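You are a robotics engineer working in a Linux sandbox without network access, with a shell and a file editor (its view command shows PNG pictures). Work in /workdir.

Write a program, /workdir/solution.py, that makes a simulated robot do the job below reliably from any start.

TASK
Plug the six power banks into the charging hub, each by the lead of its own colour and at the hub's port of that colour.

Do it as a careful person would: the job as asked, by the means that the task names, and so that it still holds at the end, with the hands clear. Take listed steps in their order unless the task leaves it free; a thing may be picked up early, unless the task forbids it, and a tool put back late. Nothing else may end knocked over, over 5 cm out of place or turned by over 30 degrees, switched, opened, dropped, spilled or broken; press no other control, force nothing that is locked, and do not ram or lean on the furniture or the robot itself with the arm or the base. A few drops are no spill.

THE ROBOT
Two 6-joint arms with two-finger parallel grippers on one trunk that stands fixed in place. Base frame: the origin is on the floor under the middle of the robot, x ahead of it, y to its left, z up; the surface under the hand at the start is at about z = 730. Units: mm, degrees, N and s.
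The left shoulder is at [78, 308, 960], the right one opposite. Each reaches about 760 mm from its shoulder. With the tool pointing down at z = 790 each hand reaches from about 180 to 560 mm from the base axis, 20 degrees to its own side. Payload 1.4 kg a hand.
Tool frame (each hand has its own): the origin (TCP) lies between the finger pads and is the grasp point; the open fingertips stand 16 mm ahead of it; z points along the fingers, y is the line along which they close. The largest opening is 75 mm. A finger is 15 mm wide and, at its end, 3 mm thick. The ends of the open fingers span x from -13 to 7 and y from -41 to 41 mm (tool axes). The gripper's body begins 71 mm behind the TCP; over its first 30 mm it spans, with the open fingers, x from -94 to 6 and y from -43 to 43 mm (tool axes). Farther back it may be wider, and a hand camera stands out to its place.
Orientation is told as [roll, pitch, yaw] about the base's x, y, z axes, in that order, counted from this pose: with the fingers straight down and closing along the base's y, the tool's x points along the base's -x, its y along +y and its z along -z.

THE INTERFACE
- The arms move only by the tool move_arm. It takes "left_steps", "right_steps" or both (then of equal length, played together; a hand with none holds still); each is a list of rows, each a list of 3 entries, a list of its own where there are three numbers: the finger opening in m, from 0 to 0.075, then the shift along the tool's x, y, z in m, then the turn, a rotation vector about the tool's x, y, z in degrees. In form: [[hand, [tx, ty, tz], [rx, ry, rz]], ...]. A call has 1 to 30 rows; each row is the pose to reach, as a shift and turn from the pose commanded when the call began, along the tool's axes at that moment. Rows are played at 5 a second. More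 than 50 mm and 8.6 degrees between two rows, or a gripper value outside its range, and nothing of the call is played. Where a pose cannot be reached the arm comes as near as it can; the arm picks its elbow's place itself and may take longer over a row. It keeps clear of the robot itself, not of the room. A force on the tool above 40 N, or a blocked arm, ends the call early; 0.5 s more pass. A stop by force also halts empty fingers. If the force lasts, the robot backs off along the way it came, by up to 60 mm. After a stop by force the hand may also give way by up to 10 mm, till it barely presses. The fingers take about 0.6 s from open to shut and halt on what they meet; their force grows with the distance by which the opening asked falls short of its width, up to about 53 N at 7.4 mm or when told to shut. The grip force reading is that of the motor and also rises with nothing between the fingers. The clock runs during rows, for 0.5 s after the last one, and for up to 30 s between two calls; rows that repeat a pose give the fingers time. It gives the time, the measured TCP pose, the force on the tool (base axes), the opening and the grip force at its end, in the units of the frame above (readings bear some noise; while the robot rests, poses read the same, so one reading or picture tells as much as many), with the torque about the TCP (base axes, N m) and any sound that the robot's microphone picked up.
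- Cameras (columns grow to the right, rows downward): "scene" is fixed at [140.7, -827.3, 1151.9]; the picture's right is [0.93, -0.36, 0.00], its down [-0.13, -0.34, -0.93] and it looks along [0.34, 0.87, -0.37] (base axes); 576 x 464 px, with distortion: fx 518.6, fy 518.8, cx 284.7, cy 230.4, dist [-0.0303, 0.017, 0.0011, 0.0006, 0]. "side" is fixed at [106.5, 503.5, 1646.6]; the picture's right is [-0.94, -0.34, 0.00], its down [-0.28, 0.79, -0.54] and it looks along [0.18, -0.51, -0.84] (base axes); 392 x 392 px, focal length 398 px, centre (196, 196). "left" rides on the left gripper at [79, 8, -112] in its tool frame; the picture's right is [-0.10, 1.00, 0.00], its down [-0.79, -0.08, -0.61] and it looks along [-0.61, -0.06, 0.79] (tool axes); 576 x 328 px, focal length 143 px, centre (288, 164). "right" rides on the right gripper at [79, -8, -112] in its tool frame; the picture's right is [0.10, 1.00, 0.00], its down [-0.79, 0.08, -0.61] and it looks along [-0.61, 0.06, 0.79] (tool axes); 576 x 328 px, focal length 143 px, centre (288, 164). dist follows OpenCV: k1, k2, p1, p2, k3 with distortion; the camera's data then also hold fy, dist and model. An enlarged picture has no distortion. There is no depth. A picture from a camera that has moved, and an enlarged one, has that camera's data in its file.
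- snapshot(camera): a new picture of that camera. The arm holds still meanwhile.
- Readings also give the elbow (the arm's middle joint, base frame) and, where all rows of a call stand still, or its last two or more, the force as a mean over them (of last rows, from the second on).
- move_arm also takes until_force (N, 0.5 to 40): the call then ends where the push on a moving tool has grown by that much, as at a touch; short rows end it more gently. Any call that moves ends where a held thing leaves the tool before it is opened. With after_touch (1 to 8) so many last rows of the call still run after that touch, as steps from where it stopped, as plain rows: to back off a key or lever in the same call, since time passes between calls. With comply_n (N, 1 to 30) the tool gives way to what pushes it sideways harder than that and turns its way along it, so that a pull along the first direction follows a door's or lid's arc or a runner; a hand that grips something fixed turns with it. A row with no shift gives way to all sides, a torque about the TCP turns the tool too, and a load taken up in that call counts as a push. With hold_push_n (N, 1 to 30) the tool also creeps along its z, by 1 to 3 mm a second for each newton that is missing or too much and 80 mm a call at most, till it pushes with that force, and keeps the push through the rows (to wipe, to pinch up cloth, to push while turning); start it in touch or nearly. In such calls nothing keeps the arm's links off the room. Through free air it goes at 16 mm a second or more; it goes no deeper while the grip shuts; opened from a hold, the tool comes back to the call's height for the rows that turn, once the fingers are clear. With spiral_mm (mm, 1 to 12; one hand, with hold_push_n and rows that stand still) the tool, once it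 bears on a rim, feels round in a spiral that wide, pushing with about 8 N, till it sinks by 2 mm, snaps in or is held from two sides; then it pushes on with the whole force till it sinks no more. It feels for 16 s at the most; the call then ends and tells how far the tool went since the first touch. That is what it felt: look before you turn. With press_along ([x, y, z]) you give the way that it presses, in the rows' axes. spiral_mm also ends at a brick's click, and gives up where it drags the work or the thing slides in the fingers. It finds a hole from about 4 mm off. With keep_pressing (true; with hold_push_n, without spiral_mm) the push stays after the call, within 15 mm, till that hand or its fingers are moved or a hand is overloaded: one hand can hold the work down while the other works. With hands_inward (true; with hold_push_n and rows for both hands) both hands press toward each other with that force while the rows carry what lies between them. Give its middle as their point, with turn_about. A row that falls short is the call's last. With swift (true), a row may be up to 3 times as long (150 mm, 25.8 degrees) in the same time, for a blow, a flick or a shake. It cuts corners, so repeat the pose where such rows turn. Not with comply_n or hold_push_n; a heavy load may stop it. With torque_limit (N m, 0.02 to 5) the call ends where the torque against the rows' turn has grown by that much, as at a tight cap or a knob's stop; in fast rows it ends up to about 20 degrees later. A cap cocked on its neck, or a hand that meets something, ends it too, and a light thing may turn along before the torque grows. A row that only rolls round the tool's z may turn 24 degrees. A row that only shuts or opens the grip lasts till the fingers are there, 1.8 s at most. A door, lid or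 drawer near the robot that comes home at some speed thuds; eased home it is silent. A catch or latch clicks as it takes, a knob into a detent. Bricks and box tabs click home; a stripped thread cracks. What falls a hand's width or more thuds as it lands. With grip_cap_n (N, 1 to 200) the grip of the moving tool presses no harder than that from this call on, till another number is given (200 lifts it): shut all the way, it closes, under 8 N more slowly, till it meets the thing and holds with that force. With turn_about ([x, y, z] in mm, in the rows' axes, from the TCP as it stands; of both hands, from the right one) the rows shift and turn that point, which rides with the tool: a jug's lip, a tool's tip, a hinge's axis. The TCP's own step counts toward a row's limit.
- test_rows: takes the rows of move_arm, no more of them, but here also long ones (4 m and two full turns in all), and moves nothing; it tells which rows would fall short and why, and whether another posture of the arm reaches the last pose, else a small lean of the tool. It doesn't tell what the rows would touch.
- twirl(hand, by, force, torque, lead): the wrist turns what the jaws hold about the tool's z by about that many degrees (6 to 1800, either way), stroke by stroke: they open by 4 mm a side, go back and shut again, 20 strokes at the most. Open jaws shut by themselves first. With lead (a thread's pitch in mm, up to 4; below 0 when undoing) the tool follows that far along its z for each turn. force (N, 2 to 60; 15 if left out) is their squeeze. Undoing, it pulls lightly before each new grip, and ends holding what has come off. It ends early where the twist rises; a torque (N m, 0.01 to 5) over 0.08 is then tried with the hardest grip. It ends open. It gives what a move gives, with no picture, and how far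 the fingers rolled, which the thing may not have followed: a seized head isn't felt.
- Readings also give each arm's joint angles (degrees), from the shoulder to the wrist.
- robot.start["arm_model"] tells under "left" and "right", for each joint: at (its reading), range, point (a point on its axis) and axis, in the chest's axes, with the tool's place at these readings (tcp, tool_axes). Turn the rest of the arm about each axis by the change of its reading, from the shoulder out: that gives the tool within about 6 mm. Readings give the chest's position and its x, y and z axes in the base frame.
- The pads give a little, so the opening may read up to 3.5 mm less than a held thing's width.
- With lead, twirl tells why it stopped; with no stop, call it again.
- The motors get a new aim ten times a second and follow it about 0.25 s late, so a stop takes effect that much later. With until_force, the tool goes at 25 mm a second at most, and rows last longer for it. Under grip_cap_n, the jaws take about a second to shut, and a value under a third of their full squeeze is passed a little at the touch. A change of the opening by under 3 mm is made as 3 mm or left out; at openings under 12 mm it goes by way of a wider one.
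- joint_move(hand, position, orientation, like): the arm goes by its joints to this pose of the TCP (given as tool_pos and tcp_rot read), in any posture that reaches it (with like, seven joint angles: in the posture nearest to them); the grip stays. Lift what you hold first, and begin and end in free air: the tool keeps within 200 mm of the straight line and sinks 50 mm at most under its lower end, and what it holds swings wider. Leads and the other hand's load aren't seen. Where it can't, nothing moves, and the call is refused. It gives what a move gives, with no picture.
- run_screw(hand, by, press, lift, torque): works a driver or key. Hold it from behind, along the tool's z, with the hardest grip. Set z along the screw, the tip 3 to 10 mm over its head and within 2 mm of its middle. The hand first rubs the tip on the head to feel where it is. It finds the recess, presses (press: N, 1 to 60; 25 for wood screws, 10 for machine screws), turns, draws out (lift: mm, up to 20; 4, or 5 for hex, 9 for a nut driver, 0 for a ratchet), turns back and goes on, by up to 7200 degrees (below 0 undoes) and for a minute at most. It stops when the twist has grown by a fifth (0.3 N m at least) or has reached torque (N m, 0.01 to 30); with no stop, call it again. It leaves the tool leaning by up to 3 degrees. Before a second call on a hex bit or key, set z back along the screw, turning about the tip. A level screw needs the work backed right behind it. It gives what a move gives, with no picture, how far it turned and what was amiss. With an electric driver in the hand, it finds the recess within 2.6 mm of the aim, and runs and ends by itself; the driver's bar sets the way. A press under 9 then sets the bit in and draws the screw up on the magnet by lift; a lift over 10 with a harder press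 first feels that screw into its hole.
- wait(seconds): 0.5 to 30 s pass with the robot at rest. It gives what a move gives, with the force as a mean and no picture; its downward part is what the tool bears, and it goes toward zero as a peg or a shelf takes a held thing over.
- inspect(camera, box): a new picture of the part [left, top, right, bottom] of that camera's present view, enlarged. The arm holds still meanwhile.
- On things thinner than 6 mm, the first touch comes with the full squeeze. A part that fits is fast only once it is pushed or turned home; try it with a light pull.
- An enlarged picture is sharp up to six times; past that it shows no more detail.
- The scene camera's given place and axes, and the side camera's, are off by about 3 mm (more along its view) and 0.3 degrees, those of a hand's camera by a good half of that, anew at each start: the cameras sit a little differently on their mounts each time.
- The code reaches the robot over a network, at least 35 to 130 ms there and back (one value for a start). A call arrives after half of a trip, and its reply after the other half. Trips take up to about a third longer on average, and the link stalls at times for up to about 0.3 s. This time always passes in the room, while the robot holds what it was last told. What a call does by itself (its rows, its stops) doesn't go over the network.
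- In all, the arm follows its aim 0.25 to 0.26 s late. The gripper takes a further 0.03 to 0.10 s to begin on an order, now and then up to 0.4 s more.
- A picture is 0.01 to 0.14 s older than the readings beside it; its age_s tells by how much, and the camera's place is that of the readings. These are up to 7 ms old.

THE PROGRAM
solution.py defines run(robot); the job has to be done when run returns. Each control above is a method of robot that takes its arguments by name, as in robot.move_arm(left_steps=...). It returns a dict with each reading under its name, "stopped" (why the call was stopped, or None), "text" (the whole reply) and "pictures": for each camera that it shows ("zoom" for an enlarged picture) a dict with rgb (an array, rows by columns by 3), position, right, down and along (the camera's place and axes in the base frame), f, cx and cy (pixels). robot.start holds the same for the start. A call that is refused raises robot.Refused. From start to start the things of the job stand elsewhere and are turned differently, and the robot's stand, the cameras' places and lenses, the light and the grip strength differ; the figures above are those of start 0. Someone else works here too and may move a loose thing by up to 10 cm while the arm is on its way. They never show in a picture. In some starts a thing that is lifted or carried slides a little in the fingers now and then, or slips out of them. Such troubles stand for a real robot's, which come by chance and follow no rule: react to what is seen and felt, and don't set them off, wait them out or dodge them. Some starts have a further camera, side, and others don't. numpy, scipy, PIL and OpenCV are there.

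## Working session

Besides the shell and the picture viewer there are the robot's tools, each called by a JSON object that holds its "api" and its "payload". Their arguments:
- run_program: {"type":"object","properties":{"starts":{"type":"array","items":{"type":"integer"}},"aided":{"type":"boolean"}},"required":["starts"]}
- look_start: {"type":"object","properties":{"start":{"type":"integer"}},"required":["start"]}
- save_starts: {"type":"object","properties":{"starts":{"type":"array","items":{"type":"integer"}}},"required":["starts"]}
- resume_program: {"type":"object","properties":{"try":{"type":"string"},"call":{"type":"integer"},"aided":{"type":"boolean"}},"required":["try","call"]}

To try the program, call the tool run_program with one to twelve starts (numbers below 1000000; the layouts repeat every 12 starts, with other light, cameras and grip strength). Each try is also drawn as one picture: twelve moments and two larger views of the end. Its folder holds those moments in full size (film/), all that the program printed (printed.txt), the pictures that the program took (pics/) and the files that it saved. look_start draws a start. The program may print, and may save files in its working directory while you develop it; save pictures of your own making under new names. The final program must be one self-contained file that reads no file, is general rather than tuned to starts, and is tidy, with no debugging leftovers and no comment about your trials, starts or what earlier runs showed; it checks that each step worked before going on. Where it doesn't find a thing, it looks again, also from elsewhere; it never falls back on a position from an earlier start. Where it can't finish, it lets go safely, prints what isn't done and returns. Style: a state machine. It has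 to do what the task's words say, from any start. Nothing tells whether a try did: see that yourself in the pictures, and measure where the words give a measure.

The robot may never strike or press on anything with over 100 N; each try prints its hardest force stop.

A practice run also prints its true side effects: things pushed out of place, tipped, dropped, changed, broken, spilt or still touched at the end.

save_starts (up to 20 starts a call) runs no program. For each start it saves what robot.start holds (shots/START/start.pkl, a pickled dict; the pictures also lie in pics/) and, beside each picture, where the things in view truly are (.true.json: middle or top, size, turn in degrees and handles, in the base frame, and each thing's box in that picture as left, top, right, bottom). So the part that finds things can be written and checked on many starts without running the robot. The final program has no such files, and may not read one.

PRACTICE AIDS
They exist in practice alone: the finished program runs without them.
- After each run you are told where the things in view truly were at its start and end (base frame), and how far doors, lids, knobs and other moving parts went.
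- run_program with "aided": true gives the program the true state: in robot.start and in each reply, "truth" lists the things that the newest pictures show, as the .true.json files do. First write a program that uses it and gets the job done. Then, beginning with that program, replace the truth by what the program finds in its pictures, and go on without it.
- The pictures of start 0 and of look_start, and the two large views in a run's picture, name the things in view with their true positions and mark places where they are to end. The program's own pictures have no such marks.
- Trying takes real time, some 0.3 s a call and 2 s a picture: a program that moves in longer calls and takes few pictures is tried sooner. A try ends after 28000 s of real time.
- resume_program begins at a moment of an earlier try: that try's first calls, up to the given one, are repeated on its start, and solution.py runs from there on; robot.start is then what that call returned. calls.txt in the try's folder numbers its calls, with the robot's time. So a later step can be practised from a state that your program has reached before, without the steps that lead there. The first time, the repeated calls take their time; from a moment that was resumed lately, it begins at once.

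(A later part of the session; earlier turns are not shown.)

```bash
cd /workdir && cat src/a_geom.py src/b_vision.py src/c_things.py
```

```text
from itertools import product

import cv2
import numpy as np
from numpy.linalg import inv, norm
from scipy.optimize import least_squares
from scipy.spatial.transform import Rotation


def turn(vector):
    return Rotation.from_rotvec(vector, degrees=True).as_matrix()


def turn_of(T):
    return Rotation.from_matrix(T[:3, :3]).as_rotvec(degrees=True)


def euler(roll=0.0, pitch=0.0, yaw=0.0):
    return Rotation.from_euler('xyz', [roll, pitch, yaw], degrees=True).as_matrix()


def angles(T):
    return Rotation.from_matrix(T[:3, :3]).as_euler('xyz', degrees=True)


def pose(place=(0, 0, 0), axes=None):
    T = np.eye(4)
    T[:3, 3] = place
    if axes is not None:
        T[:3, :3] = axes
    return T


def carry(T, points):
    return np.asarray(points) @ T[:3, :3].T + T[:3, 3]


def tool(place, tilt, yaw=0.0, roll=0.0):
    """A tool pose whose fingers point down, and forward by tilt degrees."""
    return pose(place, euler(roll, 0, yaw) @ euler(0, -tilt) @ np.diag([-1.0, 1.0, -1.0]))


def between(A, B, share):
    return pose(A[:3, 3] + share * (B[:3, 3] - A[:3, 3]), turn(share * turn_of(B @ inv(A))) @ A[:3, :3])


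def wrap(degrees, period=360):
    return (degrees + period / 2) % period - period / 2


class Chain:
    """The kinematics of one arm, in the base frame."""
    JOINTS = [0, 1, 3, 4, 5, 6]

    def __init__(self, model, chest):
        self.zero = np.array(model['at'])[self.JOINTS]
        self.limits = np.array(model['range'])[self.JOINTS]
        self.points = carry(chest, np.array(model['point'])[self.JOINTS])
        axes = np.array(model['axis'])[self.JOINTS] @ chest[:3, :3].T
        self.axes = axes / norm(axes, axis=1, keepdims=True)
        self.home = chest @ pose(model['tcp'], Rotation.from_matrix(np.transpose(model['tool_axes'])).as_matrix())

    def links(self, q):
        """The tool's pose, and each joint's axis and a point on it."""
        T, axes, points = np.eye(4), [], []
        for R, axis, point in zip(turn(self.axes * (q - self.zero)[:, None]), self.axes, self.points):
            axes.append(T[:3, :3] @ axis)
            points.append(carry(T, point))
            T = T @ pose(point - R @ point, R)
        return T @ self.home, np.array(axes), np.array(points)

    def forward(self, q):
        return self.links(q)[0]

    def solve(self, goal, q):
        """The joint angles near q that come closest to the goal, and by how much they miss it."""
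        for _ in range(30):
            T, axes, points = self.links(q)
            error = np.r_[goal[:3, 3] - T[:3, 3], 4 * turn_of(goal @ inv(T))]
            if norm(error) < 0.005:
                break
            J = np.r_[np.radians(np.cross(axes, T[:3, 3] - points).T), 4 * axes.T]
            step = np.linalg.solve(J.T @ J + 0.02 * np.eye(6), J.T @ error)
            q = np.clip(q + step * min(1, 20 / abs(step).max()), *self.limits.T)
        return q, norm(error)


# ---------------------------------------------------------------- pictures

COLOURS = ('red', 'orange', 'yellow', 'green', 'blue', 'purple')
HUES = np.array([2.0, 23.0, 46.0, 124.0, 221.0, 275.0])
HUE_SPANS = np.array([11.0, 11.0, 12.0, 35.0, 25.0, 25.0])
GAMMA = 1.8


def colour_cast(rgb):
    """The gain of each channel, judged by the grey parts of a picture."""
    image = rgb.astype(np.float32)
    high, low = image.max(2), image.min(2)
    grey = image[(high > 60) & (high < 235) & (high - low < 0.3 * high)]
    return np.median(grey / grey.mean(1, keepdims=True), 0)


class View:
    """A picture with its colours sorted. T is the camera's pose in the station's frame."""

    def __init__(self, picture, cast):
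        self.rgb = picture['rgb']
        self.f, self.centre = picture['f'], np.array([picture['cx'], picture['cy']])
        axes = np.stack([picture['right'], picture['down'], picture['along']], 1)
        self.read = self.T = pose(picture['position'], Rotation.from_matrix(axes).as_matrix())
        balanced = (self.rgb / cast).astype(np.float32)
        smooth = cv2.GaussianBlur(balanced, (0, 0), 0.6)
        self.hue, saturation, value = cv2.split(cv2.cvtColor(smooth / 255, cv2.COLOR_RGB2HSV))
        self.purity = saturation * value / (value + 0.06)
        off = abs(wrap(self.hue[..., None] - HUES.astype(np.float32)))
        vivid = (self.purity > 0.28) & (saturation * value > 0.06) & (off.min(2) < 25)
        self.kind = np.where(vivid, off.argmin(2), -1).astype(np.int8)
        self.light = cv2.GaussianBlur((balanced / 160) ** GAMMA * (160 / GAMMA), (0, 0), 0.6)
        self.tinted = {None: np.dstack([self.light, smooth.min(2)])}

    def layers(self, colour):
        """The light of each pixel, and how purely it shows that colour; for None, how white it is."""
        if colour not in self.tinted:
            share = np.clip((HUE_SPANS[colour] - abs(wrap(self.hue - HUES[colour]))) / 6 + 0.5, 0, 1)
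            self.tinted[colour] = np.dstack([self.light, self.purity * share]).astype(np.float32)
        return self.tinted[colour]

    def project(self, points, T=None):
        seen = carry(inv(self.T if T is None else T), points)
        return seen[..., :2] / np.maximum(seen[..., 2:], 1.0) * self.f + self.centre

    def on_level(self, pixels, z):
        """Where the rays of these pixels meet the level z."""
        flat = (np.asarray(pixels, float) - self.centre) / self.f
        rays = flat @ self.T[:3, :2].T + self.T[:3, 2]
        return self.T[:3, 3] + rays * (z - self.T[2, 3]) / np.minimum(rays[..., 2:], -1e-3)

    def patches(self):
        """The colour and the middle of each whole, four-cornered patch."""
        found = []
        for colour in range(len(COLOURS)):
            count, index, stats, _ = cv2.connectedComponentsWithStats((self.kind == colour).astype(np.uint8))
            for i, (x, y, w, h, area) in enumerate(stats[1:count], 1):
                if area < 25 or min(x, y) < 3 or x + w > index.shape[1] - 3 or y + h > index.shape[0] - 3:
                    continue
                m = cv2.moments((index[y:y + h, x:x + w] == i).astype(np.uint8))
                fill = area ** 2 / (12 * np.sqrt(max(m['mu20'] * m['mu02'] - m['mu11'] ** 2, 1e-6)))
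                if 0.97 < fill < 1.08:
                    found.append((colour, np.array([x + m['m10'] / area, y + m['m01'] / area])))
        return found


def rounded_box(low, high, radius):
    """Points whose hull is a box, or a flat plate, with rounded edges."""
    low, high = np.array(low, float), np.array(high, float)
    radii = np.minimum(radius, (high - low) / 2)
    arc = np.radians(np.linspace(0, 90, 5))
    ball = np.array([[np.cos(u) * np.cos(v), np.sin(u) * np.cos(v), np.sin(v)] for u in arc for v in arc])
    if radius and not radii.all():
        ball = np.zeros((5, 3))
        ball[:, radii > 0] = np.stack([np.cos(arc), np.sin(arc)], 1)
    signs = np.array(np.meshgrid(*[[-1, 1]] * 3)).reshape(3, -1, 1).transpose(1, 2, 0)
    points = (low + high) / 2 + signs * ((high - low) / 2 - radii + ball * radii)
    return np.unique(points.reshape(-1, 3).round(3), axis=0)


class Part:
    """A convex solid of one colour, a hole in that colour, or (with no colour) a thin bright rim."""

    def __init__(self, solid, colour, hole=False, shown=None, faint=0.25):
        self.solid, self.colour, self.sign, self.shown, self.faint = solid, colour, -1 if hole else 1, shown, faint

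    def outline(self, view, T, spacing=1.5):
        """Points on the silhouette: in the part's frame, in the picture, their normals, pixels per mm."""
        seen = carry(inv(view.T) @ T, self.solid)
        if seen[:, 2].min() < 25:
            return None
        pixels = seen[:, :2] / seen[:, 2:] * view.f + view.centre
        size = np.array(view.kind.shape[::-1])
        if (pixels.max(0) < 0).any() or (pixels.min(0) > size).any():
            return None
        ring = cv2.convexHull(pixels.astype(np.float32), returnPoints=False)[:, 0]
        ring = np.r_[ring, ring[0]]
        run = np.r_[0, np.cumsum(norm(np.diff(pixels[ring], axis=0), axis=1))]
        step = max(spacing * view.f / seen[:, 2].mean(), 2.0)
        marks = np.arange(step / 2, run[-1], step)
        i = np.searchsorted(run, marks) - 1
        a, b, t = ring[i], ring[i + 1], (marks - run[i]) / (run[i + 1] - run[i])
        t = t / seen[b, 2] / (t / seen[b, 2] + (1 - t) / seen[a, 2])
        points = self.solid[a] + t[:, None] * (self.solid[b] - self.solid[a])
        side = pixels[b] - pixels[a]
        normals = side[:, ::-1] * [1, -1] / norm(side, axis=1, keepdims=True)
        scale = view.f / (seen[a, 2] + t * (seen[b, 2] - seen[a, 2]))
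        pixels = view.project(carry(T, points))
        keep = (pixels > 5).all(1) & (pixels < size - 6).all(1)
        if self.shown:
            keep &= self.shown(points)
        return (points[keep], pixels[keep], normals[keep], scale[keep]) if keep.any() else None


class Edges:
    """The outline of a part as it is found in a view, within reach mm of where it is expected."""

    def __init__(self, view, part, outline, reach):
        points, pixels, normals, scale = outline
        span = int(max(2, np.ceil(reach * scale.mean())))
        flank = int(np.clip(round(0.5 * scale.mean()), 2, 3))
        steps = np.arange(-span - flank - 1, span + flank + 2)
        across = pixels[:, None] + steps[:, None] * normals[:, None] * part.sign
        along = normals[:, None, ::-1] * [-1, 1]
        layers = sum(cv2.remap(view.layers(part.colour), (across + k * along).astype(np.float32), None,
                               cv2.INTER_LINEAR, borderMode=cv2.BORDER_REPLICATE) for k in (-1, 0, 1)) / 3
        profile, mid = layers[..., 3], np.arange(flank + 1, len(steps) - flank - 1)
        if part.colour is None:
            far = max(2, round(1.1 * scale.mean()))
            ground = np.maximum(*[profile[:, np.clip(mid + k, 0, len(steps) - 1)] for k in (-far, far)])
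            peak = cv2.GaussianBlur(profile, (0, 1), max(0.6, 0.25 * scale.mean()))
            good = peak[:, mid] - ground > 5 + 0.08 * ground
            strength = 1.0
        else:
            peak = norm(np.gradient(layers[..., :3], axis=1), axis=2)
            inner, outer = profile[:, mid - flank], profile[:, mid + flank]
            good = (inner > part.faint) & (inner - outer > 0.6 * part.faint) & (outer < 0.6 * inner)
            strength = peak[:, mid] * (inner - outer)
        good &= (peak[:, mid] >= peak[:, mid - 1]) & (peak[:, mid] > peak[:, mid + 1])
        best = mid[np.where(good, strength / (1 + (2 * steps[mid] / span) ** 2), -1).argmax(1)]
        a, b, c = (peak[np.arange(len(best)), best + k] for k in (-1, 0, 1))
        shift = (steps[best] + np.clip(0.5 * (a - c) / np.minimum(a - 2 * b + c, -1e-3), -0.6, 0.6)) * part.sign
        found = good.any(1)
        self.view, self.part, self.sought = view, part, len(found)
        self.points, self.normals, self.scale = points[found], normals[found], scale[found]
        self.pixels = (pixels + shift[:, None] * normals)[found]

    def misfit(self, T):
        return ((self.view.project(carry(T, self.points)) - self.pixels) * self.normals).sum(1)


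class Fit:
    """Finds the numbers x, each within about its spread of zero, that lay the parts onto the views.

    place(x, view) gives the pose of the parts for that view.
    """

    def __init__(self, views, parts, place, spread, reaches):
        spread = np.asarray(spread, float)
        self.x, self.matched, self.share, self.edges = np.zeros(len(spread)), 0, 0.0, []
        for reach in reaches:
            self.edges = [Edges(view, part, outline, reach) for view in views for part in parts
                          if (outline := part.outline(view, place(self.x, view)))]
            if not sum(len(edges.points) for edges in self.edges):
                self.matched, self.share = 0, 0.0
                return

            def misfit(x):
                poses = {view: place(x, view) for view in views}
                return np.concatenate([edges.misfit(poses[edges.view]) for edges in self.edges])

            scale = np.concatenate([edges.scale for edges in self.edges])
            start = misfit(self.x)
            J = np.stack([(misfit(self.x + 0.02 * d) - start) / 0.02 for d in np.diag(spread)], 1)
            step = np.zeros(len(spread))
            for softness in (0.6, 0.4, 0.25, 0.25):
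                weight = 1.5 / (1 + ((start + J @ step) / np.maximum(softness * reach * scale, 0.4)) ** 2) ** 2
                step = -np.linalg.solve((J.T * weight) @ J + np.eye(len(spread)),
                                        (J.T * weight) @ start + self.x / spread)
            self.x = self.x + step * spread
            self.matched = int((abs(start + J @ step) < np.maximum(0.3 * scale, 0.7)).sum())
            self.share = self.matched / sum(edges.sought for edges in self.edges)


# ---------------------------------------------------------------- the things
# The station's frame has its origin on the table under the middle of the hub's front, x into the hub, z up.

PORT_HEIGHT = 33.0
HUB_PORTS = (2.5 - np.arange(6)) * 36.0
BANK_PORTS = np.array([265.0, 220.0, 175.0, -175.0, -220.0, -265.0])
LABELS = np.array([[0, y, 11.8] for y in HUB_PORTS] + [[15.0, y, 54.85] for y in HUB_PORTS])
FURNITURE = [rounded_box([-1, -114, 0], [110, 114, 56], 0)] + [
    rounded_box([-4, y - 71, 0], [110, y + 71, 46], 0) for y in (220, -220)]


class Shape:
    """A kind of plug. Its frame lies in the middle of its body, with x toward the metal tip."""

    def __init__(self, name, size, shell, force):
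        self.name, self.half, self.seated, self.force = name, np.array(size) / 2, shell - 0.5, force
        self.tip = np.array([size[0] / 2 + shell, 0, 0])
        self.body = rounded_box(-self.half, self.half, 2.2)
        self.bounds = rounded_box(-self.half - [10, 0, 0], self.half + [shell, 0, 0], 0)


LARGE = Shape('large', (25.7, 15.9, 8.9), 9.0, 22)
SMALL = Shape('small', (23.8, 12.35, 8.0), 6.5, 21)


def hub_parts(colours):
    parts = []
    for y, colour in zip(HUB_PORTS, colours):
        parts.append(Part(rounded_box([0, y - 12, 5.45], [0, y + 12, 18.2], 3.8), colour))
        parts.append(Part(rounded_box([5.65, y - 12, 54.85], [24.3, y + 12, 54.85], 3.9), colour))
        parts.append(Part(rounded_box([0, y - 6.93, PORT_HEIGHT - 3.27], [0, y + 6.93, PORT_HEIGHT + 3.27], 0), None))
    return parts


def bank_parts(y, colour):
    return [Part(rounded_box([0, y - 5.35, PORT_HEIGHT - 2.55], [0, y + 5.35, PORT_HEIGHT + 2.55], 0), colour, hole=True),
            Part(rounded_box([0, y - 11.85, 21.3], [94.5, y + 11.85, 44.6], 3.0), colour,
                 shown=lambda points: (points[:, 2] > 34) | (points[:, 0] < 1.5))]


def match_labels(view):
    """Lays the hub's two rows of labels onto the patches of a view.

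    Gives a score, the camera's pose that goes with it, and for each label that is seen its colour and pixel.
    """
    patches = view.patches()
    best = (0, None, {})
    if len(patches) < 6:
        return best
    colours, pixels = (np.array(column) for column in zip(*patches))
    spots = view.on_level(pixels, LABELS[0, 2])
    for a, b in np.ndindex(len(spots), len(spots)):
        line = spots[a] - spots[b]
        if line[1] <= 1.5 * abs(line[0]) or colours[a] == colours[b]:
            continue
        facing = euler(yaw=np.degrees(np.arctan2(line[0], line[1])))
        for apart in range(2, 6):
            stretch = (HUB_PORTS[0] - HUB_PORTS[apart]) / norm(line)
            for first in range(6 - apart if 0.8 < stretch < 1.25 else 0):
                T = pose(LABELS[first] + facing @ (view.T[:3, 3] - spots[a]) * stretch, facing @ view.T[:3, :3])
                off = norm(view.project(LABELS, T)[:, None] - pixels, axis=2) * norm(LABELS[first] - T[:3, 3]) / view.f
                nearest, hit = off.argmin(1), off.min(1) < 8
                same = (colours[nearest[:6]] == colours[nearest[6:]])[hit[:6] & hit[6:]]
                score = hit.sum() + same.sum() - 3 * (~same).sum() - off.min(1)[hit].mean() / 8
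                if score > best[0]:
                    best = (score, T, {k: patches[nearest[k]] for k in np.flatnonzero(hit)})
    return best
```

```bash
cd /workdir && cat src/d_arm.py src/e_survey.py; cat mk.py; cat e20.py; cat e16.py; nproc
```

```text
# ---------------------------------------------------------------- the arms

STIFFNESS = np.radians([80, 80, 80, 10, 10, 10])  # N m for each degree that a joint lags its aim
OPEN = 75.0
TABLE_LEVEL = 730.0
CORNER = np.array([7.0, 0, 16])  # the lowest place of the fingertips, with the tool tilted forward


def fingers(opening):
    """Points on each of the two fingers, in the tool's frame."""
    up = np.arange(0, 88, 4.0)
    thickness = np.interp(up, [0, 27, 60, 87], [2.5, 8.5, 21, 26])
    one = np.concatenate([np.stack([7 - deep * (14 + 0.9 * up), opening / 2 + out * thickness, 16 - up], 1)
                          for deep in (0, 0.5, 1) for out in (0, 1)])
    return [one, one * [1, -1, 1]]


class Trouble(Exception):
    """A step that did not work."""


class Arm:
    """One arm. Its poses are true ones in the station's frame: the readings, corrected by the joints' offsets."""

    def __init__(self, robot, side):
        start = robot.start
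        self.robot, self.side, self.sign = robot, side, 1 if side == 'left' else -1
        self.chain = Chain(start['arm_model'][side], pose(start['chest position'], np.transpose(start['chest axes'])))
        self.station = pose([0, 0, TABLE_LEVEL])
        self.offsets = self.usual_offsets = np.zeros(6)
        self.opening, self.heard_pop = OPEN, False
        self.take(start)
        self.aim = self.read
        picture = start['pictures'][side]
        self.cast = colour_cast(picture['rgb'])
        self.lens = View(picture, self.cast)
        self.mount = inv(self.read) @ self.lens.read

    def take(self, reply):
        self.read = pose(reply[self.side + '_tool_pos'], euler(*reply[self.side + '_tcp_rot'])) @ tool((0, 0, 0), 0)
        self.q = self.chain.solve(self.read, np.array(reply[self.side + '_joint angles'])[Chain.JOINTS])[0]
        self.gap = reply[self.side + '_finger_gap']
        self.stopped = reply['stopped']
        self.snapped = 'snap' in reply.get('heard', '')
        self.heard_pop |= 'pop' in reply.get('heard', '')

    def correction(self, q, offsets=None):
        """Turns a pose that is read at the joint angles q into the true one."""
        offsets = self.offsets if offsets is None else offsets
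        return inv(self.station) @ self.chain.forward(q + offsets) @ inv(self.chain.forward(q))

    def where(self):
        return self.correction(self.q) @ self.read

    def fingertips(self):
        return carry(self.where(), CORNER)

    def joints(self, T):
        return self.chain.solve(self.station @ T, self.q + self.offsets)[0] - self.offsets

    def reserve(self, T):
        """By how many degrees the joints stay clear of their limits and of a straight elbow; below 0 out of reach."""
        goal = self.station @ T
        swing = self.sign * np.degrees(np.arctan2(*(self.chain.points[0] - goal[:3, 3])[1::-1] * [1, -1]))
        q, miss = self.chain.solve(goal, np.array([swing, 40, 90, 30, 90, 0.0]))
        return -miss if miss > 0.5 else min(abs(q[:, None] - self.chain.limits).min() - 8, q[2] - 35)

    def within_reach(self, T):
        """That pose, drawn toward the middle of the arm's range till the arm reaches it."""
        easy = carry(inv(self.station), [380, self.sign * 280, 900])
        for _ in range(40):
            if self.reserve(T) >= 0:
                break
            T = pose((easy - T[:3, 3]) * [1, 1, 0] * 0.06) @ T
        return T

    def room(self, T, opening, solids):
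        """How near the hand would come to the boxes around these solids."""
        camera = self.mount[:3, 3] + np.mgrid[-1:2, -1:2, -1:2].reshape(3, -1).T * 18
        points = carry(T, np.concatenate(fingers(opening) + [camera]))
        return min(norm(points - np.clip(points, solid.min(0), solid.max(0)), axis=1).min() for solid in solids)

    def play(self, aims, may_stall=False):
        """Commands these poses (as they would be read), one to a row where the step allows it."""
        aims = [row for start, goal in zip([self.aim] + aims, aims) for row in self.line(start, goal, 45)]
        for first in range(0, len(aims), 30):
            steps = [inv(self.aim) @ aim for aim in aims[first:first + 30]]
            rows = [[self.opening / 1000, (step[:3, 3] / 1000).tolist(), turn_of(step).tolist()] for step in steps]
            self.take(self.robot.move_arm(**{self.side + '_steps': rows}))
            self.aim = self.read if self.stopped else self.aim @ steps[-1]
            if self.stopped and not (may_stall and 'blocked' in self.stopped):
                raise Trouble(f'the {self.side} arm was stopped: {self.stopped}')

    def line(self, start, goal, pace):
        count = int(np.ceil(max(norm(goal[:3, 3] - start[:3, 3]) / pace, norm(turn_of(goal @ inv(start))) / 7.5, 0.1)))
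        return [between(start, goal, k / count) for k in range(1, count + 1)]

    def move(self, *goals, pace=35.0, lead=0.0, rest=1):
        """Goes through the goals in straight lines, pace mm to a row. The joints aim past them by lead."""
        aims = [self.aim]
        for goal in goals:
            aims += self.line(aims[-1], self.chain.forward(self.joints(goal) + lead), pace)
        self.play(aims[1:] + aims[-1:] * rest)

    def lead_for(self, force, point):
        """How far the joints must aim past their place for the point to push with that force."""
        _, axes, points = self.chain.links(self.q + self.offsets)
        return np.cross(axes, carry(self.station, point) - points) @ (self.station[:3, :3] @ force) / 1000 / STIFFNESS

    def register(self, view, parts, reaches=(5, 3, 1.5, 0.7), least=60):
        """Refines the joints' offsets for this posture by the parts of the station that the view shows."""
        fit = Fit([view], parts, lambda x, _: view.T @ inv(self.correction(view.q, self.offsets + x) @ view.read),
                  np.full(6, 0.5), reaches)
        if fit.matched >= least:
            self.offsets = self.offsets + fit.x
            view.T = self.correction(view.q) @ view.read
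        return fit.matched >= least

    def grip(self, opening):
        self.opening = opening
        self.play([self.aim] * 3)

    def look(self, target, zoom):
        size = np.array(self.lens.kind.shape[::-1])
        box = np.round(size / zoom)
        corner = np.clip(np.round(self.lens.project(target, self.where() @ self.mount) - box / 2), 0, size - box)
        reply = self.robot.inspect(camera=self.side, box=np.r_[corner, corner + box].astype(int).tolist())
        view = View(reply['pictures']['zoom'], self.cast)
        view.q, view.T = self.q, self.correction(self.q) @ view.read
        view.fingers = [carry(inv(self.mount), finger) for finger in fingers(self.gap)]
        return view


class Station:
    """Finds the hub and the banks, and by them the offsets of the arms' joints."""

    def __init__(self, arms):
        self.arms = arms
        self.sightings = []
        self.hub_colours = None
        self.bank_ports = {}
        self.parts = []

    def sight(self, arm, view):
        """Finds the hub in a view, and keeps the place of its labels there for the calibration."""
        score, T, labels = match_labels(view)
        colours = self.hub_colours or [labels.get(k, labels.get(k + 6, [None]))[0] for k in range(6)]
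        missing = set(range(6)) - set(colours)
        if score < 6 or len(missing) > 1 or len(missing) != colours.count(None):
            return False
        colours = [missing.pop() if colour is None else int(colour) for colour in colours]
        marks, pixels = LABELS[list(labels)], np.array([pixel for _, pixel in labels.values()])

        def swung(x):
            return pose(x[:3] + T[:3, 3], turn(x[3:]) @ T[:3, :3])

        T = view.T = swung(least_squares(lambda x: np.r_[(view.project(marks, swung(x)) - pixels).ravel(), x / 10],
                                         np.zeros(6), loss='soft_l1').x)
        fit = Fit([view], hub_parts(colours), lambda x, _: T @ inv(swung(x)), [4, 4, 4, 1, 1, 1], (3, 2, 1, 0.7))
        if fit.matched < 250:
            return False
        view.T = swung(fit.x)
        if self.hub_colours is None:
            self.hub_colours, self.parts = colours, hub_parts(colours)
            rough = view.read @ inv(view.T)
            for each in self.arms:
                each.station = pose([*rough[:2, 3], each.station[2, 3]], euler(yaw=angles(rough)[2]))
        self.sightings.append((arm, view, marks, view.project(marks)))
        self.calibrate()
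        return True

    def calibrate(self):
        def misfit(x):
            for arm, offsets in zip(self.arms, x[4:].reshape(2, 6)):
                arm.station = pose(x[:3], euler(yaw=x[3]))
                arm.offsets = arm.usual_offsets = offsets
            seen = [(view.project(marks, arm.correction(view.q) @ view.read) - pixels).ravel() * 200 / view.f
                    for arm, view, marks, pixels in self.sightings]
            return np.concatenate(seen + [x[4:] / 2, [(x[2] - TABLE_LEVEL) / 3]])

        left, right = self.arms
        guess = np.r_[left.station[:3, 3], angles(left.station)[2], left.usual_offsets, right.usual_offsets]
        misfit(least_squares(misfit, guess, loss='soft_l1').x)

    def sight_banks(self, view):
        """Finds the banks in a view. Each one that shows gives the place of the port of its colour."""
        for slot in BANK_PORTS:
            face = np.array([[0, slot + y, z] for y in (-8, -4, 0, 4, 8) for z in (26, 39, 42)])
            kinds = cv2.remap(view.kind, view.project(face)[None].astype(np.float32), None, cv2.INTER_NEAREST, borderValue=-1)
            votes = np.bincount(kinds[kinds >= 0], minlength=len(COLOURS))
            colour = int(votes.argmax())
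            if votes.max() >= 9 and colour not in self.bank_ports:
                fit = Fit([view], bank_parts(slot, colour), lambda x, _: pose(x), [2, 2, 1], (4, 2, 1, 0.7))
                if fit.matched >= 30:
                    self.bank_ports[colour] = slot
                    self.parts += bank_parts(slot, colour)
# python mk.py [final] [max=N] [res=rundir:call] [X.py]
import sys,glob,pickle,base64
s=''.join(open(f).read() for f in sorted(glob.glob('/workdir/src/[a-y]_*.py')))
if 'final' in sys.argv:
    s=''.join(l for l in s.splitlines(True) if not l.rstrip().endswith('#D'))
else:
    s+=open('/workdir/z_log.py').read()
    for a in sys.argv[1:]:
        if a.startswith('max='): s+='MAXCALLS=%s\n'%a[4:]
        elif a.startswith('res='):
            d,c=a[4:].split(':'); C=pickle.load(open(glob.glob('/workdir/runs/%s*/check.pkl'%d)[0],'rb'))
            s+='RESUME=(%s,"%s")\n'%(c,base64.b64encode(C[int(c)]).decode())
        else: s+=open(a).read()
compile(s,'solution.py','exec'); open('/workdir/solution.py','w').write(s)
# compact story of a run: one line for each study
import sys,glob,re
for d in sorted(glob.glob('/workdir/runs/%s*'%sys.argv[1])):
    print('==',d[-10:]); line=''; n=0
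    for l in open(d+'/out.txt').read().split('\n'):
        w=l.split()
        if not w: continue
        pic=(re.findall(r'#\d+',l) or [''])[-1]
        if l.startswith('> study'): line+='\n%s %s%s'%(w[-2],w[2][0],w[3][0].upper()); n=0
        elif l.startswith('  study'): m=re.findall(r'-?[\d.]+',l); line+=' (%.0f,%.0f,%.0f) t%s%s'%(float(m[0]),float(m[1]),float(m[5]),m[6],pic)
        elif l.startswith('  lost'): line+=' lost'+pic
        elif l.startswith('  grasp'):
            m=re.search(r'array\(\[(-?[\d.]+).*float64\((-?[\d.]+)',l)
            line+=' '+w[1][0].upper()+(' firm' if not m else ' at%.0f/%.0f'%(float(m[1]),float(m[2])))+''.join(' %s%s'%(k[:2],w[w.index(k)+1]) for k in('sweep','cost','snag') if float(w[w.index(k)+1])>.9)+(' drop' if 'drop' in l else '')
        elif l.startswith('  lying'): n+=1; last='ly%dx%s%s'%(n,w[1],pic)
        elif l.startswith('  gap'): line+=' '+last+' g'+w[1]; n=0
        elif l.startswith('  tip'): n+=1; tip=l[l.index('[')+1:].split()[0]
        elif l.startswith('> offer'): n=0
        elif l.startswith('  go'): line+=' go%d%s'%(n,'s' if 'stuck' in l else ''); n=0
        elif l.startswith('  F'): line+=' F%s>%s'%(w[1],tip); n=0
        elif l.startswith('  BAD'): line+=' BAD'
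        elif l.startswith('   !'): line+=' !'+('blk' if 'blocked' in l else 'force' if 'force' in l else 'left' if 'left the' in l else '')+(w[-1] if w[-1]!='None' else '')
        elif l.startswith('TROUBLE'): line+=(' '+last if 'where it' in l and n else '')+' T:'+l[8:40]; n=0
        elif l.startswith('review'): line+='\n'+l.replace("'",'').replace('None','-').replace(' ','')
        elif l.startswith(('real','MAX','Trace','> finish')): line+='\n'+l
    print(line)
# e16.py RUN:idx ... full pictures, rotated, with plug outline and port mark
from dev import *
ims=[]; C={}
for a in sys.argv[1:]:
    r,i=a.split(':')
    if r not in C: C={r:logof(r)}
    L=C[r][int(i)]; v=view_of(L); v.rgb=(255*(v.rgb/255.)**.7).astype(np.uint8)
    if 'plug' in L:
        shape=SMALL if L.get('shape')=='small' else LARGE
        im=draw(v,L['plug'],[Part(shape.body,2)],(),1,True).copy()
    else: im=v.rgb[::-1,::-1].copy()
    cv2.putText(im,a[4:]+' '+L['tag'],(2,14),0,.5,(255,255,255)); ims.append(im)
sheet(ims,3 if len(ims)>4 else 2)
2
```

```bash
cd /workdir && python e20.py 023_start0 && python e16.py 023_start0:15 023_start0:16 023_start0:17 023_start0:136 023_start0:176 023_start0:199
```

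```text
== 023_start0

@27 bL (-58,53,-15) t1.31#13 R firm ly2x0.86#16 g0.0 T:the fingers shut to 0 mm on it
@45 yL (-78,-40,-10) t1.53#21 R firm ly2x0.73#24 g14.7 go1 !snap F22>8.8
@71 yS (-56,-96,4) t1.41#31 R firm ly2x0.81#34 g11.3 go3 F21>0.6 F25>0.8 go1 !snap F21>7.2
@121 pS (-115,-136,-20) t1.34#51 R firm ly4x0.81#56 g11.3 go2s !snap F21>7.9
@153 pL (-57,-183,43) t1.18#65 R firm ly2x0.80#68 g14.7 go1 !snap F22>7.7
@185 rS (-62,141,-4) t1.52#77 L firm ly2x0.78#80 g11.3 go1 !snap F21>7.3
@212 rL (-22,186,-22) t1.43#87 L at-63/-0 co8.0 sn88 drop ly1x0.51#89 g2.3 !pop
@229 rL (-70,100,-10) t1.28#91 R firm sw35 co2.1 ly6x0.88#98 g14.7 go1 !snap F22>9.9
review[(gL,[-,-,-]),(gS,[-,-]),(bL,[-,-]),(bS,[-,-]),(rL,[0.2,-0.2,0.8]),(rS,[-,-]),(pL,[1.5,1.8,1.8]),(pS,[3.2,3.0]),(yL,[0.8,1.2]),(yS,[-,-]),(oL,[-,-,-]),(oS,[-,-])]
@294 yS (-38,76,-2) t1.40#122 R firm sn18 ly5x0.44#128 T:it is not where it was seen
@318 yS (-38,72,-5) t1.38#133 R firm ly2x0.63#136 g0.0 T:the fingers shut to 0 mm on it
@362 rS lost#152 T:it is not where it was seen
@374 rS lost#157 T:it is not where it was seen
@387 yS (-28,90,6) t1.43#162 R firm ly4x0.57#167 g6.7 T:the fingers shut to 7 mm on it
@412 yS (-23,88,5) t1.38#173 R firm ly2x0.60#176 g0.0 T:the fingers shut to 0 mm on it
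@433 rS lost#182 T:it is not where it was seen
@446 rS lost#187 T:it is not where it was seen
@459 yS (-22,105,16) t1.22#192 R at-32/-0 co5.7 drop ly1x0.48#194 g1.6
@476 yS (-52,130,5) t1.41#196 R firm ly2x0.69#199 g0.0 T:the fingers shut to 0 mm on it
@509 gL (-91,-235,16) t1.19#210 R firm sn24 ly2x0.88#213 g14.7 go2 !snap F22>9.5
@538 gS (-92,-254,-59) t1.28#221 R firm drop ly2x0.86#224 g11.3
@555 gS (-151,277,54) t1.58#226 L firm ly2x0.83#229 g11.3 go1 F21>0.9 !snap F25>7.3
@613 yS (-51,134,18) t1.51#250 R firm sw5 ly4x0.86#255 g11.3 !blk T:the right arm was stopped: stopp
@657 oL (-82,254,31) t1.05#266 L at-45/-0 co6.0 sn60 drop ly1x0.44#268 T:it is not where it was seen
@695 bS lost#284 T:it is not where it was seen
@710 bS lost#290 T:it is not where it was seen
@721 yS (-50,154,-36) t1.30#295 R firm sw10 ly6x0.57#302 g0.0 T:the fingers shut to 0 mm on it
@756 oL (-82,254,31) t1.09#310 L at-51/-0 co6.0 sn62 drop ly1x0.49#312 g1.2
@772 oL (-86,248,24) t1.07#314 L at-51/-0 co6.1 sn50 drop ly1x0.58#316 g1.8
@789 oL (-124,250,18) t1.33#318 R firm ly2x0.32#321 T:it is not where it was seen
@826 oS lost#334 T:it is not where it was seen
@861 bL (-29,9,-42) t1.17#349 R at-86/10 co9.3 sn109 drop ly1x0.24#351 T:it is not where it was seen
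@875 oS lost#356 T:it is not where it was seen
@910 yS (-50,153,-35) t1.54#371 R firm sw15 ly6x0.62#378 g0.0 T:the fingers shut to 0 mm on it
@941 bS lost#386 T:it is not where it was seen
@954 oL (-129,272,28) t1.11#391 R firm sw15 ly5x0.71#397 g15.0 go2 !snap F22>8.8
@991 oS (-154,243,60) t1.12#405 R firm ly2x0.86#408 g11.3 go1 !snap F21>6.5
@1027 bL (-21,3,-42) t1.08#419 T:no hand can get at it
@1040 bS lost#425 T:it is not where it was seen
@1053 bL (-21,3,-42) t1.12#431 T:no hand can get at it
@1082 bL (-21,3,-42) t1.11#444 R at-39/180 co15.0 sn71 drop ly1x0.43#446 T:it is not where it was seen
@1094 bS lost#450 T:it is not where it was seen
MAXCALLS
real 1343s cpu 102s calls 1101 sim 1375
```

View /workdir/v/m.png

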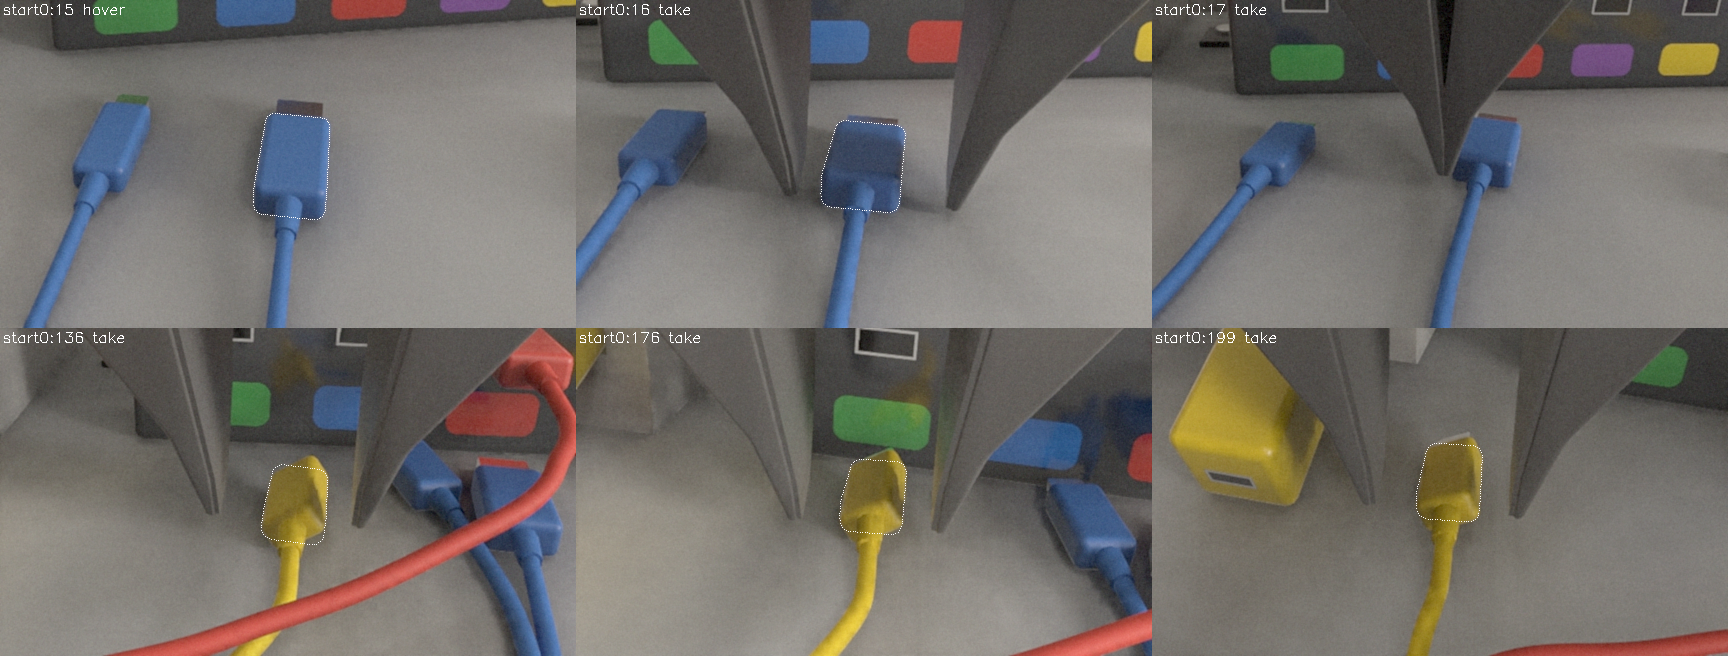

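```bash
cd /workdir && sed -n 1,30p runs/023_start0/out.txt; ls runs/023_start0; cat z_log.py
```

```text
> scan  @20 23s
choose gL(-90,-232,-1):0.0/5.3 gS(-87,-275,4):-0.0/7.0 bL(-58,53,-17):0.0/2.1 bS(-46,93,-18):1.0/4.7 rL(-59,185,-1):0.0/2.8 rS(-59,141,-2):-0.0/2.4 pL(-128,-176,-19):0.0/4.3 pS(-115,-134,-19):0.4/4.2 yL(-77,-38,-11):1.0/2.9 yS(-83,-82,-9):0.2/4.4 oL(-55,233,23):0.0/6.3 oS(-74,273,25):-0.0/8.0
> study blue large plug @27 31s
  study [-57.6 53.0 4.4] [1.6 0.2 -14.9] 1.31 #13
  grasp right firm play 14 sweep 0 cost 0.0 first 0.0 snag 0 
  lying 0.92 [-2.3 0.3 2.1] 6.4 [0.4 0.6 -15.1] corner [4.7 2.3 51.2] #15
  err [0.6 -1.5 -0.4]
  lying 0.86 [1.1 -0.4 -0.9] 5.6 [-0.0 -0.5 -15.0] corner [-1.0 -0.9 -0.0] #16
  gap 0.0 [0.6 0.3 4.8]
TROUBLE the fingers shut to 0 mm on it
> scan  @41 48s
choose gL(-92,-232,4):0.1/5.5 gS(-88,-276,3):-0.0/7.1 bL(-54,36,-20):4.0/6.1 bS(-50,96,-18):1.0/6.8 rL(-51,185,1):1.0/4.8 rS(-62,140,-4):0.1/4.0 pL(-129,-177,-18):0.0/4.1 pS(-115,-137,-20):-0.0/3.7 yL(-78,-39,-9):0.0/1.8 yS(-84,-83,-10):-0.0/3.7 oL(-56,234,24):0.8/7.3 oS(-75,273,24):0.4/8.8
> study yellow large plug @45 53s
  study [-78.1 -39.5 4.5] [-1.9 -0.2 -9.7] 1.53 #21
  grasp right firm play 14 sweep 0 cost 0.0 first 0.0 snag 0 
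  lying 0.92 [-1.3 0.3 1.8] 6.3 [-1.0 0.5 -9.9] corner [4.5 1.3 48.8] #23
  err [0.9 0.0 0.8]
  lying 0.73 [0.2 -0.1 0.6] 6.8 [0.2 -4.9 -9.7] corner [-0.1 -0.2 -0.6] #24
  gap 14.7 [0.0 -0.8 -0.4]
> offer  @57 68s
  held 0.80 [0.8 -1.6 -2.0] [-0.2 3.7 0.5] gap 14.7 seat [1.1 -1.6 -0.7 -0.2 -1.3 0.5] #26
  tip [0.9 -0.1 0.2] #28 
  go [0.5 -0.1 0.3]
   ! 81.8 None snap
  tip [8.8 -0.2 0.2] #29 
  F 22
> study yellow small plug @71 86s
  study [-56.1 -95.8 4.0] [1.0 0.0 4.4] 1.41 #31
  grasp right firm play 14 sweep 0 cost -0.0 first -0.0 snag 0 
  lying 0.86 [-1.6 0.0 2.3] 6.3 [0.6 2.0 4.5] corner [5.1 -1.3 49.7] #33
calls.txt
check.pkl
film
film.png
log.pkl
out.txt
pics
printed.txt
solution.py


import pickle, time, traceback, zlib
LOG=[]; CALLS=[0]; CHECK={}; NOW=[0,'']
np.set_printoptions(suppress=True,precision=1,linewidth=170,formatter={'float_kind':lambda v:'%.1f'%v})
_f=open('out.txt','w')
def dbg(*a): print(*a,file=_f,flush=True)
_look=Arm.look
def look(self,target,zoom):
    v=_look(self,target,zoom); v.n=len(LOG)
    LOG.append(dict(side=self.side,jpg=cv2.imencode('.png',v.rgb)[1],f=v.f,c=v.centre,read=v.read,q=v.q,T=v.T,cast=self.cast,tag=NOW[1],offsets=self.offsets.copy(),station=self.station.copy(),hand=self.read,gap=self.gap,fingers=v.fingers,t=NOW[0]))
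    return v
Arm.look=look
_reg=Arm.register
def register(self,view,*a,**k):
    ok=_reg(self,view,*a,**k); LOG[view.n].update(T=view.T,reg=ok); return ok
Arm.register=register
def mark(v,plug):
    LOG[v.n].update(plug=plug.T,shape=plug.shape.name,colour=plug.colour,T=v.T); return '#%d'%v.n
class Spy:
    def __init__(s,r): s.r=r; s.start=r.start; s.Refused=r.Refused
    def __getattr__(s,n):
        def call(**k):
            CALLS[0]+=1; r=getattr(s.r,n)(**k); NOW[0]=r.get('t',NOW[0])
            if r.get('heard') or r.get('stopped'): dbg('   !',r.get('t'),r.get('stopped'),r.get('heard'))
            if CALLS[0]>MAXCALLS: raise SystemExit
            return r
        return call
class _P(pickle.Pickler):
    def persistent_id(s,o):
        if isinstance(o,Spy): return 'robot'
        if o is LARGE: return 'L'
        if o is SMALL: return 'S'
        if isinstance(o,Part): return 'part'
        if isinstance(o,type) and o.__name__ in('Job','Arm','Chain','View','Station','End','Plug','Plan','Grasp'): return 'c'+o.__name__
        if isinstance(o,View) and getattr(o,'n',None) is not None: return 'view'
def checkpoint(job,state):
    import io
    NOW[1]=state.__name__
    if state.__name__ in('scan','study','offer','review','finish'): dbg('>',state.__name__,job.end.name if job.end and state.__name__ in('study',) else '','@%d %.0fs'%(CALLS[0],NOW[0]))
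    if state.__name__ in('scan','study','offer','review'):
        b=io.BytesIO(); lens=[(a.lens.hue,a.lens.purity,a.lens.light,a.lens.tinted,a.lens.rgb) for a in job.arms]
        for a in job.arms: a.lens.hue=a.lens.purity=a.lens.light=a.lens.tinted=a.lens.rgb=None
        _P(b).dump((job,state.__name__)); CHECK[CALLS[0]]=zlib.compress(b.getvalue(),1)
def run(robot):
    import io,base64
    t0=time.time(); spy=Spy(robot); state=None
    try:
        if RESUME:
            class U(pickle.Unpickler):
                def persistent_load(s,i): return spy if i=='robot' else LARGE if i=='L' else SMALL if i=='S' else globals()[i[1:]] if i[0]=='c' else None
            job,name=U(io.BytesIO(zlib.decompress(base64.b64decode(RESUME[1])))).load(); state=getattr(job,name); CALLS[0]=RESUME[0]
            st=job.station; st.parts=hub_parts(st.hub_colours)+[p for c,y in st.bank_ports.items() for p in bank_parts(y,c)]
        else: job=Job(spy)
        (EXPERIMENT or Job.run)(job,state)
    except SystemExit: dbg('MAXCALLS')
    except Exception: dbg(traceback.format_exc()); print('CRASH',traceback.format_exc()[-400:])
    finally:
        dbg('real %.0fs cpu %.0fs calls %d sim %.0f'%(time.time()-t0,time.process_time(),CALLS[0],NOW[0]))
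        pickle.dump(dict(log=LOG),open('log.pkl','wb')); pickle.dump(CHECK,open('check.pkl','wb'))
RESUME=None; MAXCALLS=4000; EXPERIMENT=None
```

```bash
cd /workdir && python e20.py 023_start1 && python e16.py 023_start0:86 023_start0:87 023_start0:88 023_start0:90 023_start0:91 023_start0:92; ls runs/023_start0/film runs/023_start0/pics | head -30
```

```text
== 023_start1

@27 yL (-36,-38,-18) t1.54#13 R firm ly2x0.78#16 g14.8 go2 !snap F22>7.8
@55 yS (-44,-83,-4) t1.61#24 L firm ly2x0.84#27 g11.3 go1 !snap F21>5.8
@89 pS (-100,-147,17) t1.23#37 R firm ly2x0.89#40 g11.3 go1 !snap F21>7.0
@115 pL (-82,-190,32) t1.18#47 R firm ly2x0.81#50 g14.7 go3 !snap F22>8.6
@152 bL (-75,25,-19) t1.49#62 L firm ly2x0.86#65 g14.7 go3 !snap F22>8.8
@182 bS (-44,68,-32) t1.23#74 L firm drop ly6x0.76#81 g11.2 !pop
@207 bS (-119,-103,-46) t1.35#83 R firm sn11 ly2x0.89#86 g11.2 go1 !snap F21>6.8
review[(gL,[-,-,-]),(gS,[-,-]),(bL,[-,-]),(bS,[2.2,2.2]),(rL,[-,-,-]),(rS,[-,-]),(pL,[1.8,1.8,-]),(pS,[2.8,2.0]),(yL,[1.2,1.0]),(yS,[1.5,1.2]),(oL,[-,-,-]),(oS,[-,-])]
@264 bL lost#110 T:it is not where it was seen
@276 bL (-44,-31,62) t0.99#115 L at-55/165 co7.1 sn75 drop ly1x0.14#117 T:it is not where it was seen
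@291 bL lost#122 T:it is not where it was seen
@303 bL (-45,-31,61) t0.98#127 L at-55/165 co7.5 sn80 drop ly1x0.12#129 T:it is not where it was seen
@318 bL lost#134 T:it is not where it was seen
@330 rS (-71,151,4) t0.91#139 L firm sw20 co4.5 ly3x0.86#143 g11.2 go2 !snap F21>7.4
@362 rL (-55,198,-15) t1.22#151 L at-75/15 co7.0 sn91 drop ly1x0.33#153 T:it is not where it was seen
@392 rL (-55,197,-16) t1.15#165 L at-75/5 co7.0 sn91 drop ly1x0.22#167 T:it is not where it was seen
@422 rL (-55,197,-16) t1.22#179 L at-75/5 co7.0 sn91 drop ly1x0.27#181 T:it is not where it was seen
@452 rL (-55,197,-16) t1.15#193 L at-75/5 co7.0 sn91 drop ly1x0.30#195 T:it is not where it was seen
@482 oL (-113,252,36) t1.48#207 L firm ly2x0.82#210 g14.8 go4 !snap F22>8.4
@515 oS (-118,290,83) t1.45#220 L firm drop ly2x0.73#223 g11.2
@532 oS (-152,-199,-106) t1.50#225 L firm drop ly4x0.56#230 g11.2
@555 oS (-181,-217,-34) t1.54#232 R firm ly2x0.89#235 g11.2 go1 !snap F21>7.2
@587 gL (-140,-249,15) t1.25#244 R firm drop ly2x0.91#247 g14.8
@604 gL (-146,-72,11) t1.39#249 L firm ly2x0.84#252 g15.0 go2 !snap F22>10.2
@634 gS (-158,-245,-59) t1.22#260 L firm ly2x0.86#263 g11.2 go2 !snap F21>7.9
@670 rL (-236,-81,-156) t1.30#273 L firm sw20 ly3x0.88#277 g14.7 go6 !snap F22>9.2
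@711 bL (-53,-22,63) t1.13#290 L at-86/165 co10.7 sn119 drop ly1x0.84#292 g0.0 T:the fingers shut to 0 mm on it
@727 bL (-54,-22,59) t1.19#296 T:no hand can get at it
@734 bL (-54,-23,61) t1.24#299 L at-80/170 co10.6 sn112 drop ly1x0.85#301 g0.0 T:the fingers shut to 0 mm on it
review[(gL,[1.8,1.8,1.8]),(gS,[2.0,1.5]),(bL,[-,-]),(bS,[2.2,2.5]),(rL,[1.2,1.5,1.5]),(rS,[0.2,0.0]),(pL,[-,1.2,-]),(pS,[2.0,3.0]),(yL,[1.0,0.8]),(yS,[-0.2,0.0]),(oL,[1.2,1.2,0.8]),(oS,[2.2,2.5])]
review[(gL,[1.5,1.5,1.8]),(gS,[2.5,1.5]),(bL,[-,-]),(bS,[2.5,3.0]),(rL,[1.2,1.5,1.2]),(rS,[1.2,-0.2]),(pL,[1.2,1.2,-]),(pS,[2.2,3.8]),(yL,[1.0,1.0]),(yS,[0.5,-0.2]),(oL,[1.2,1.2,1.0]),(oS,[2.8,3.2])]
> finish  @820 947s
real 1065s cpu 60s calls 822 sim 950
runs/023_start0/film:
00_0s.png
01_47s.png
02_82s.png
03_135s.png
04_216s.png
05_339s.png
06_466s.png
07_639s.png
08_789s.png
09_976s.png
10_1140s.png
11_1375s.png

runs/023_start0/pics:
000_left.json
000_left.png
000_right.json
000_right.png
000_scene.json
000_scene.png
000_side.json
000_side.png
003_zoom.json
003_zoom.png
006_zoom.json
006_zoom.png
008_zoom.json
008_zoom.png
010_zoom.json
```

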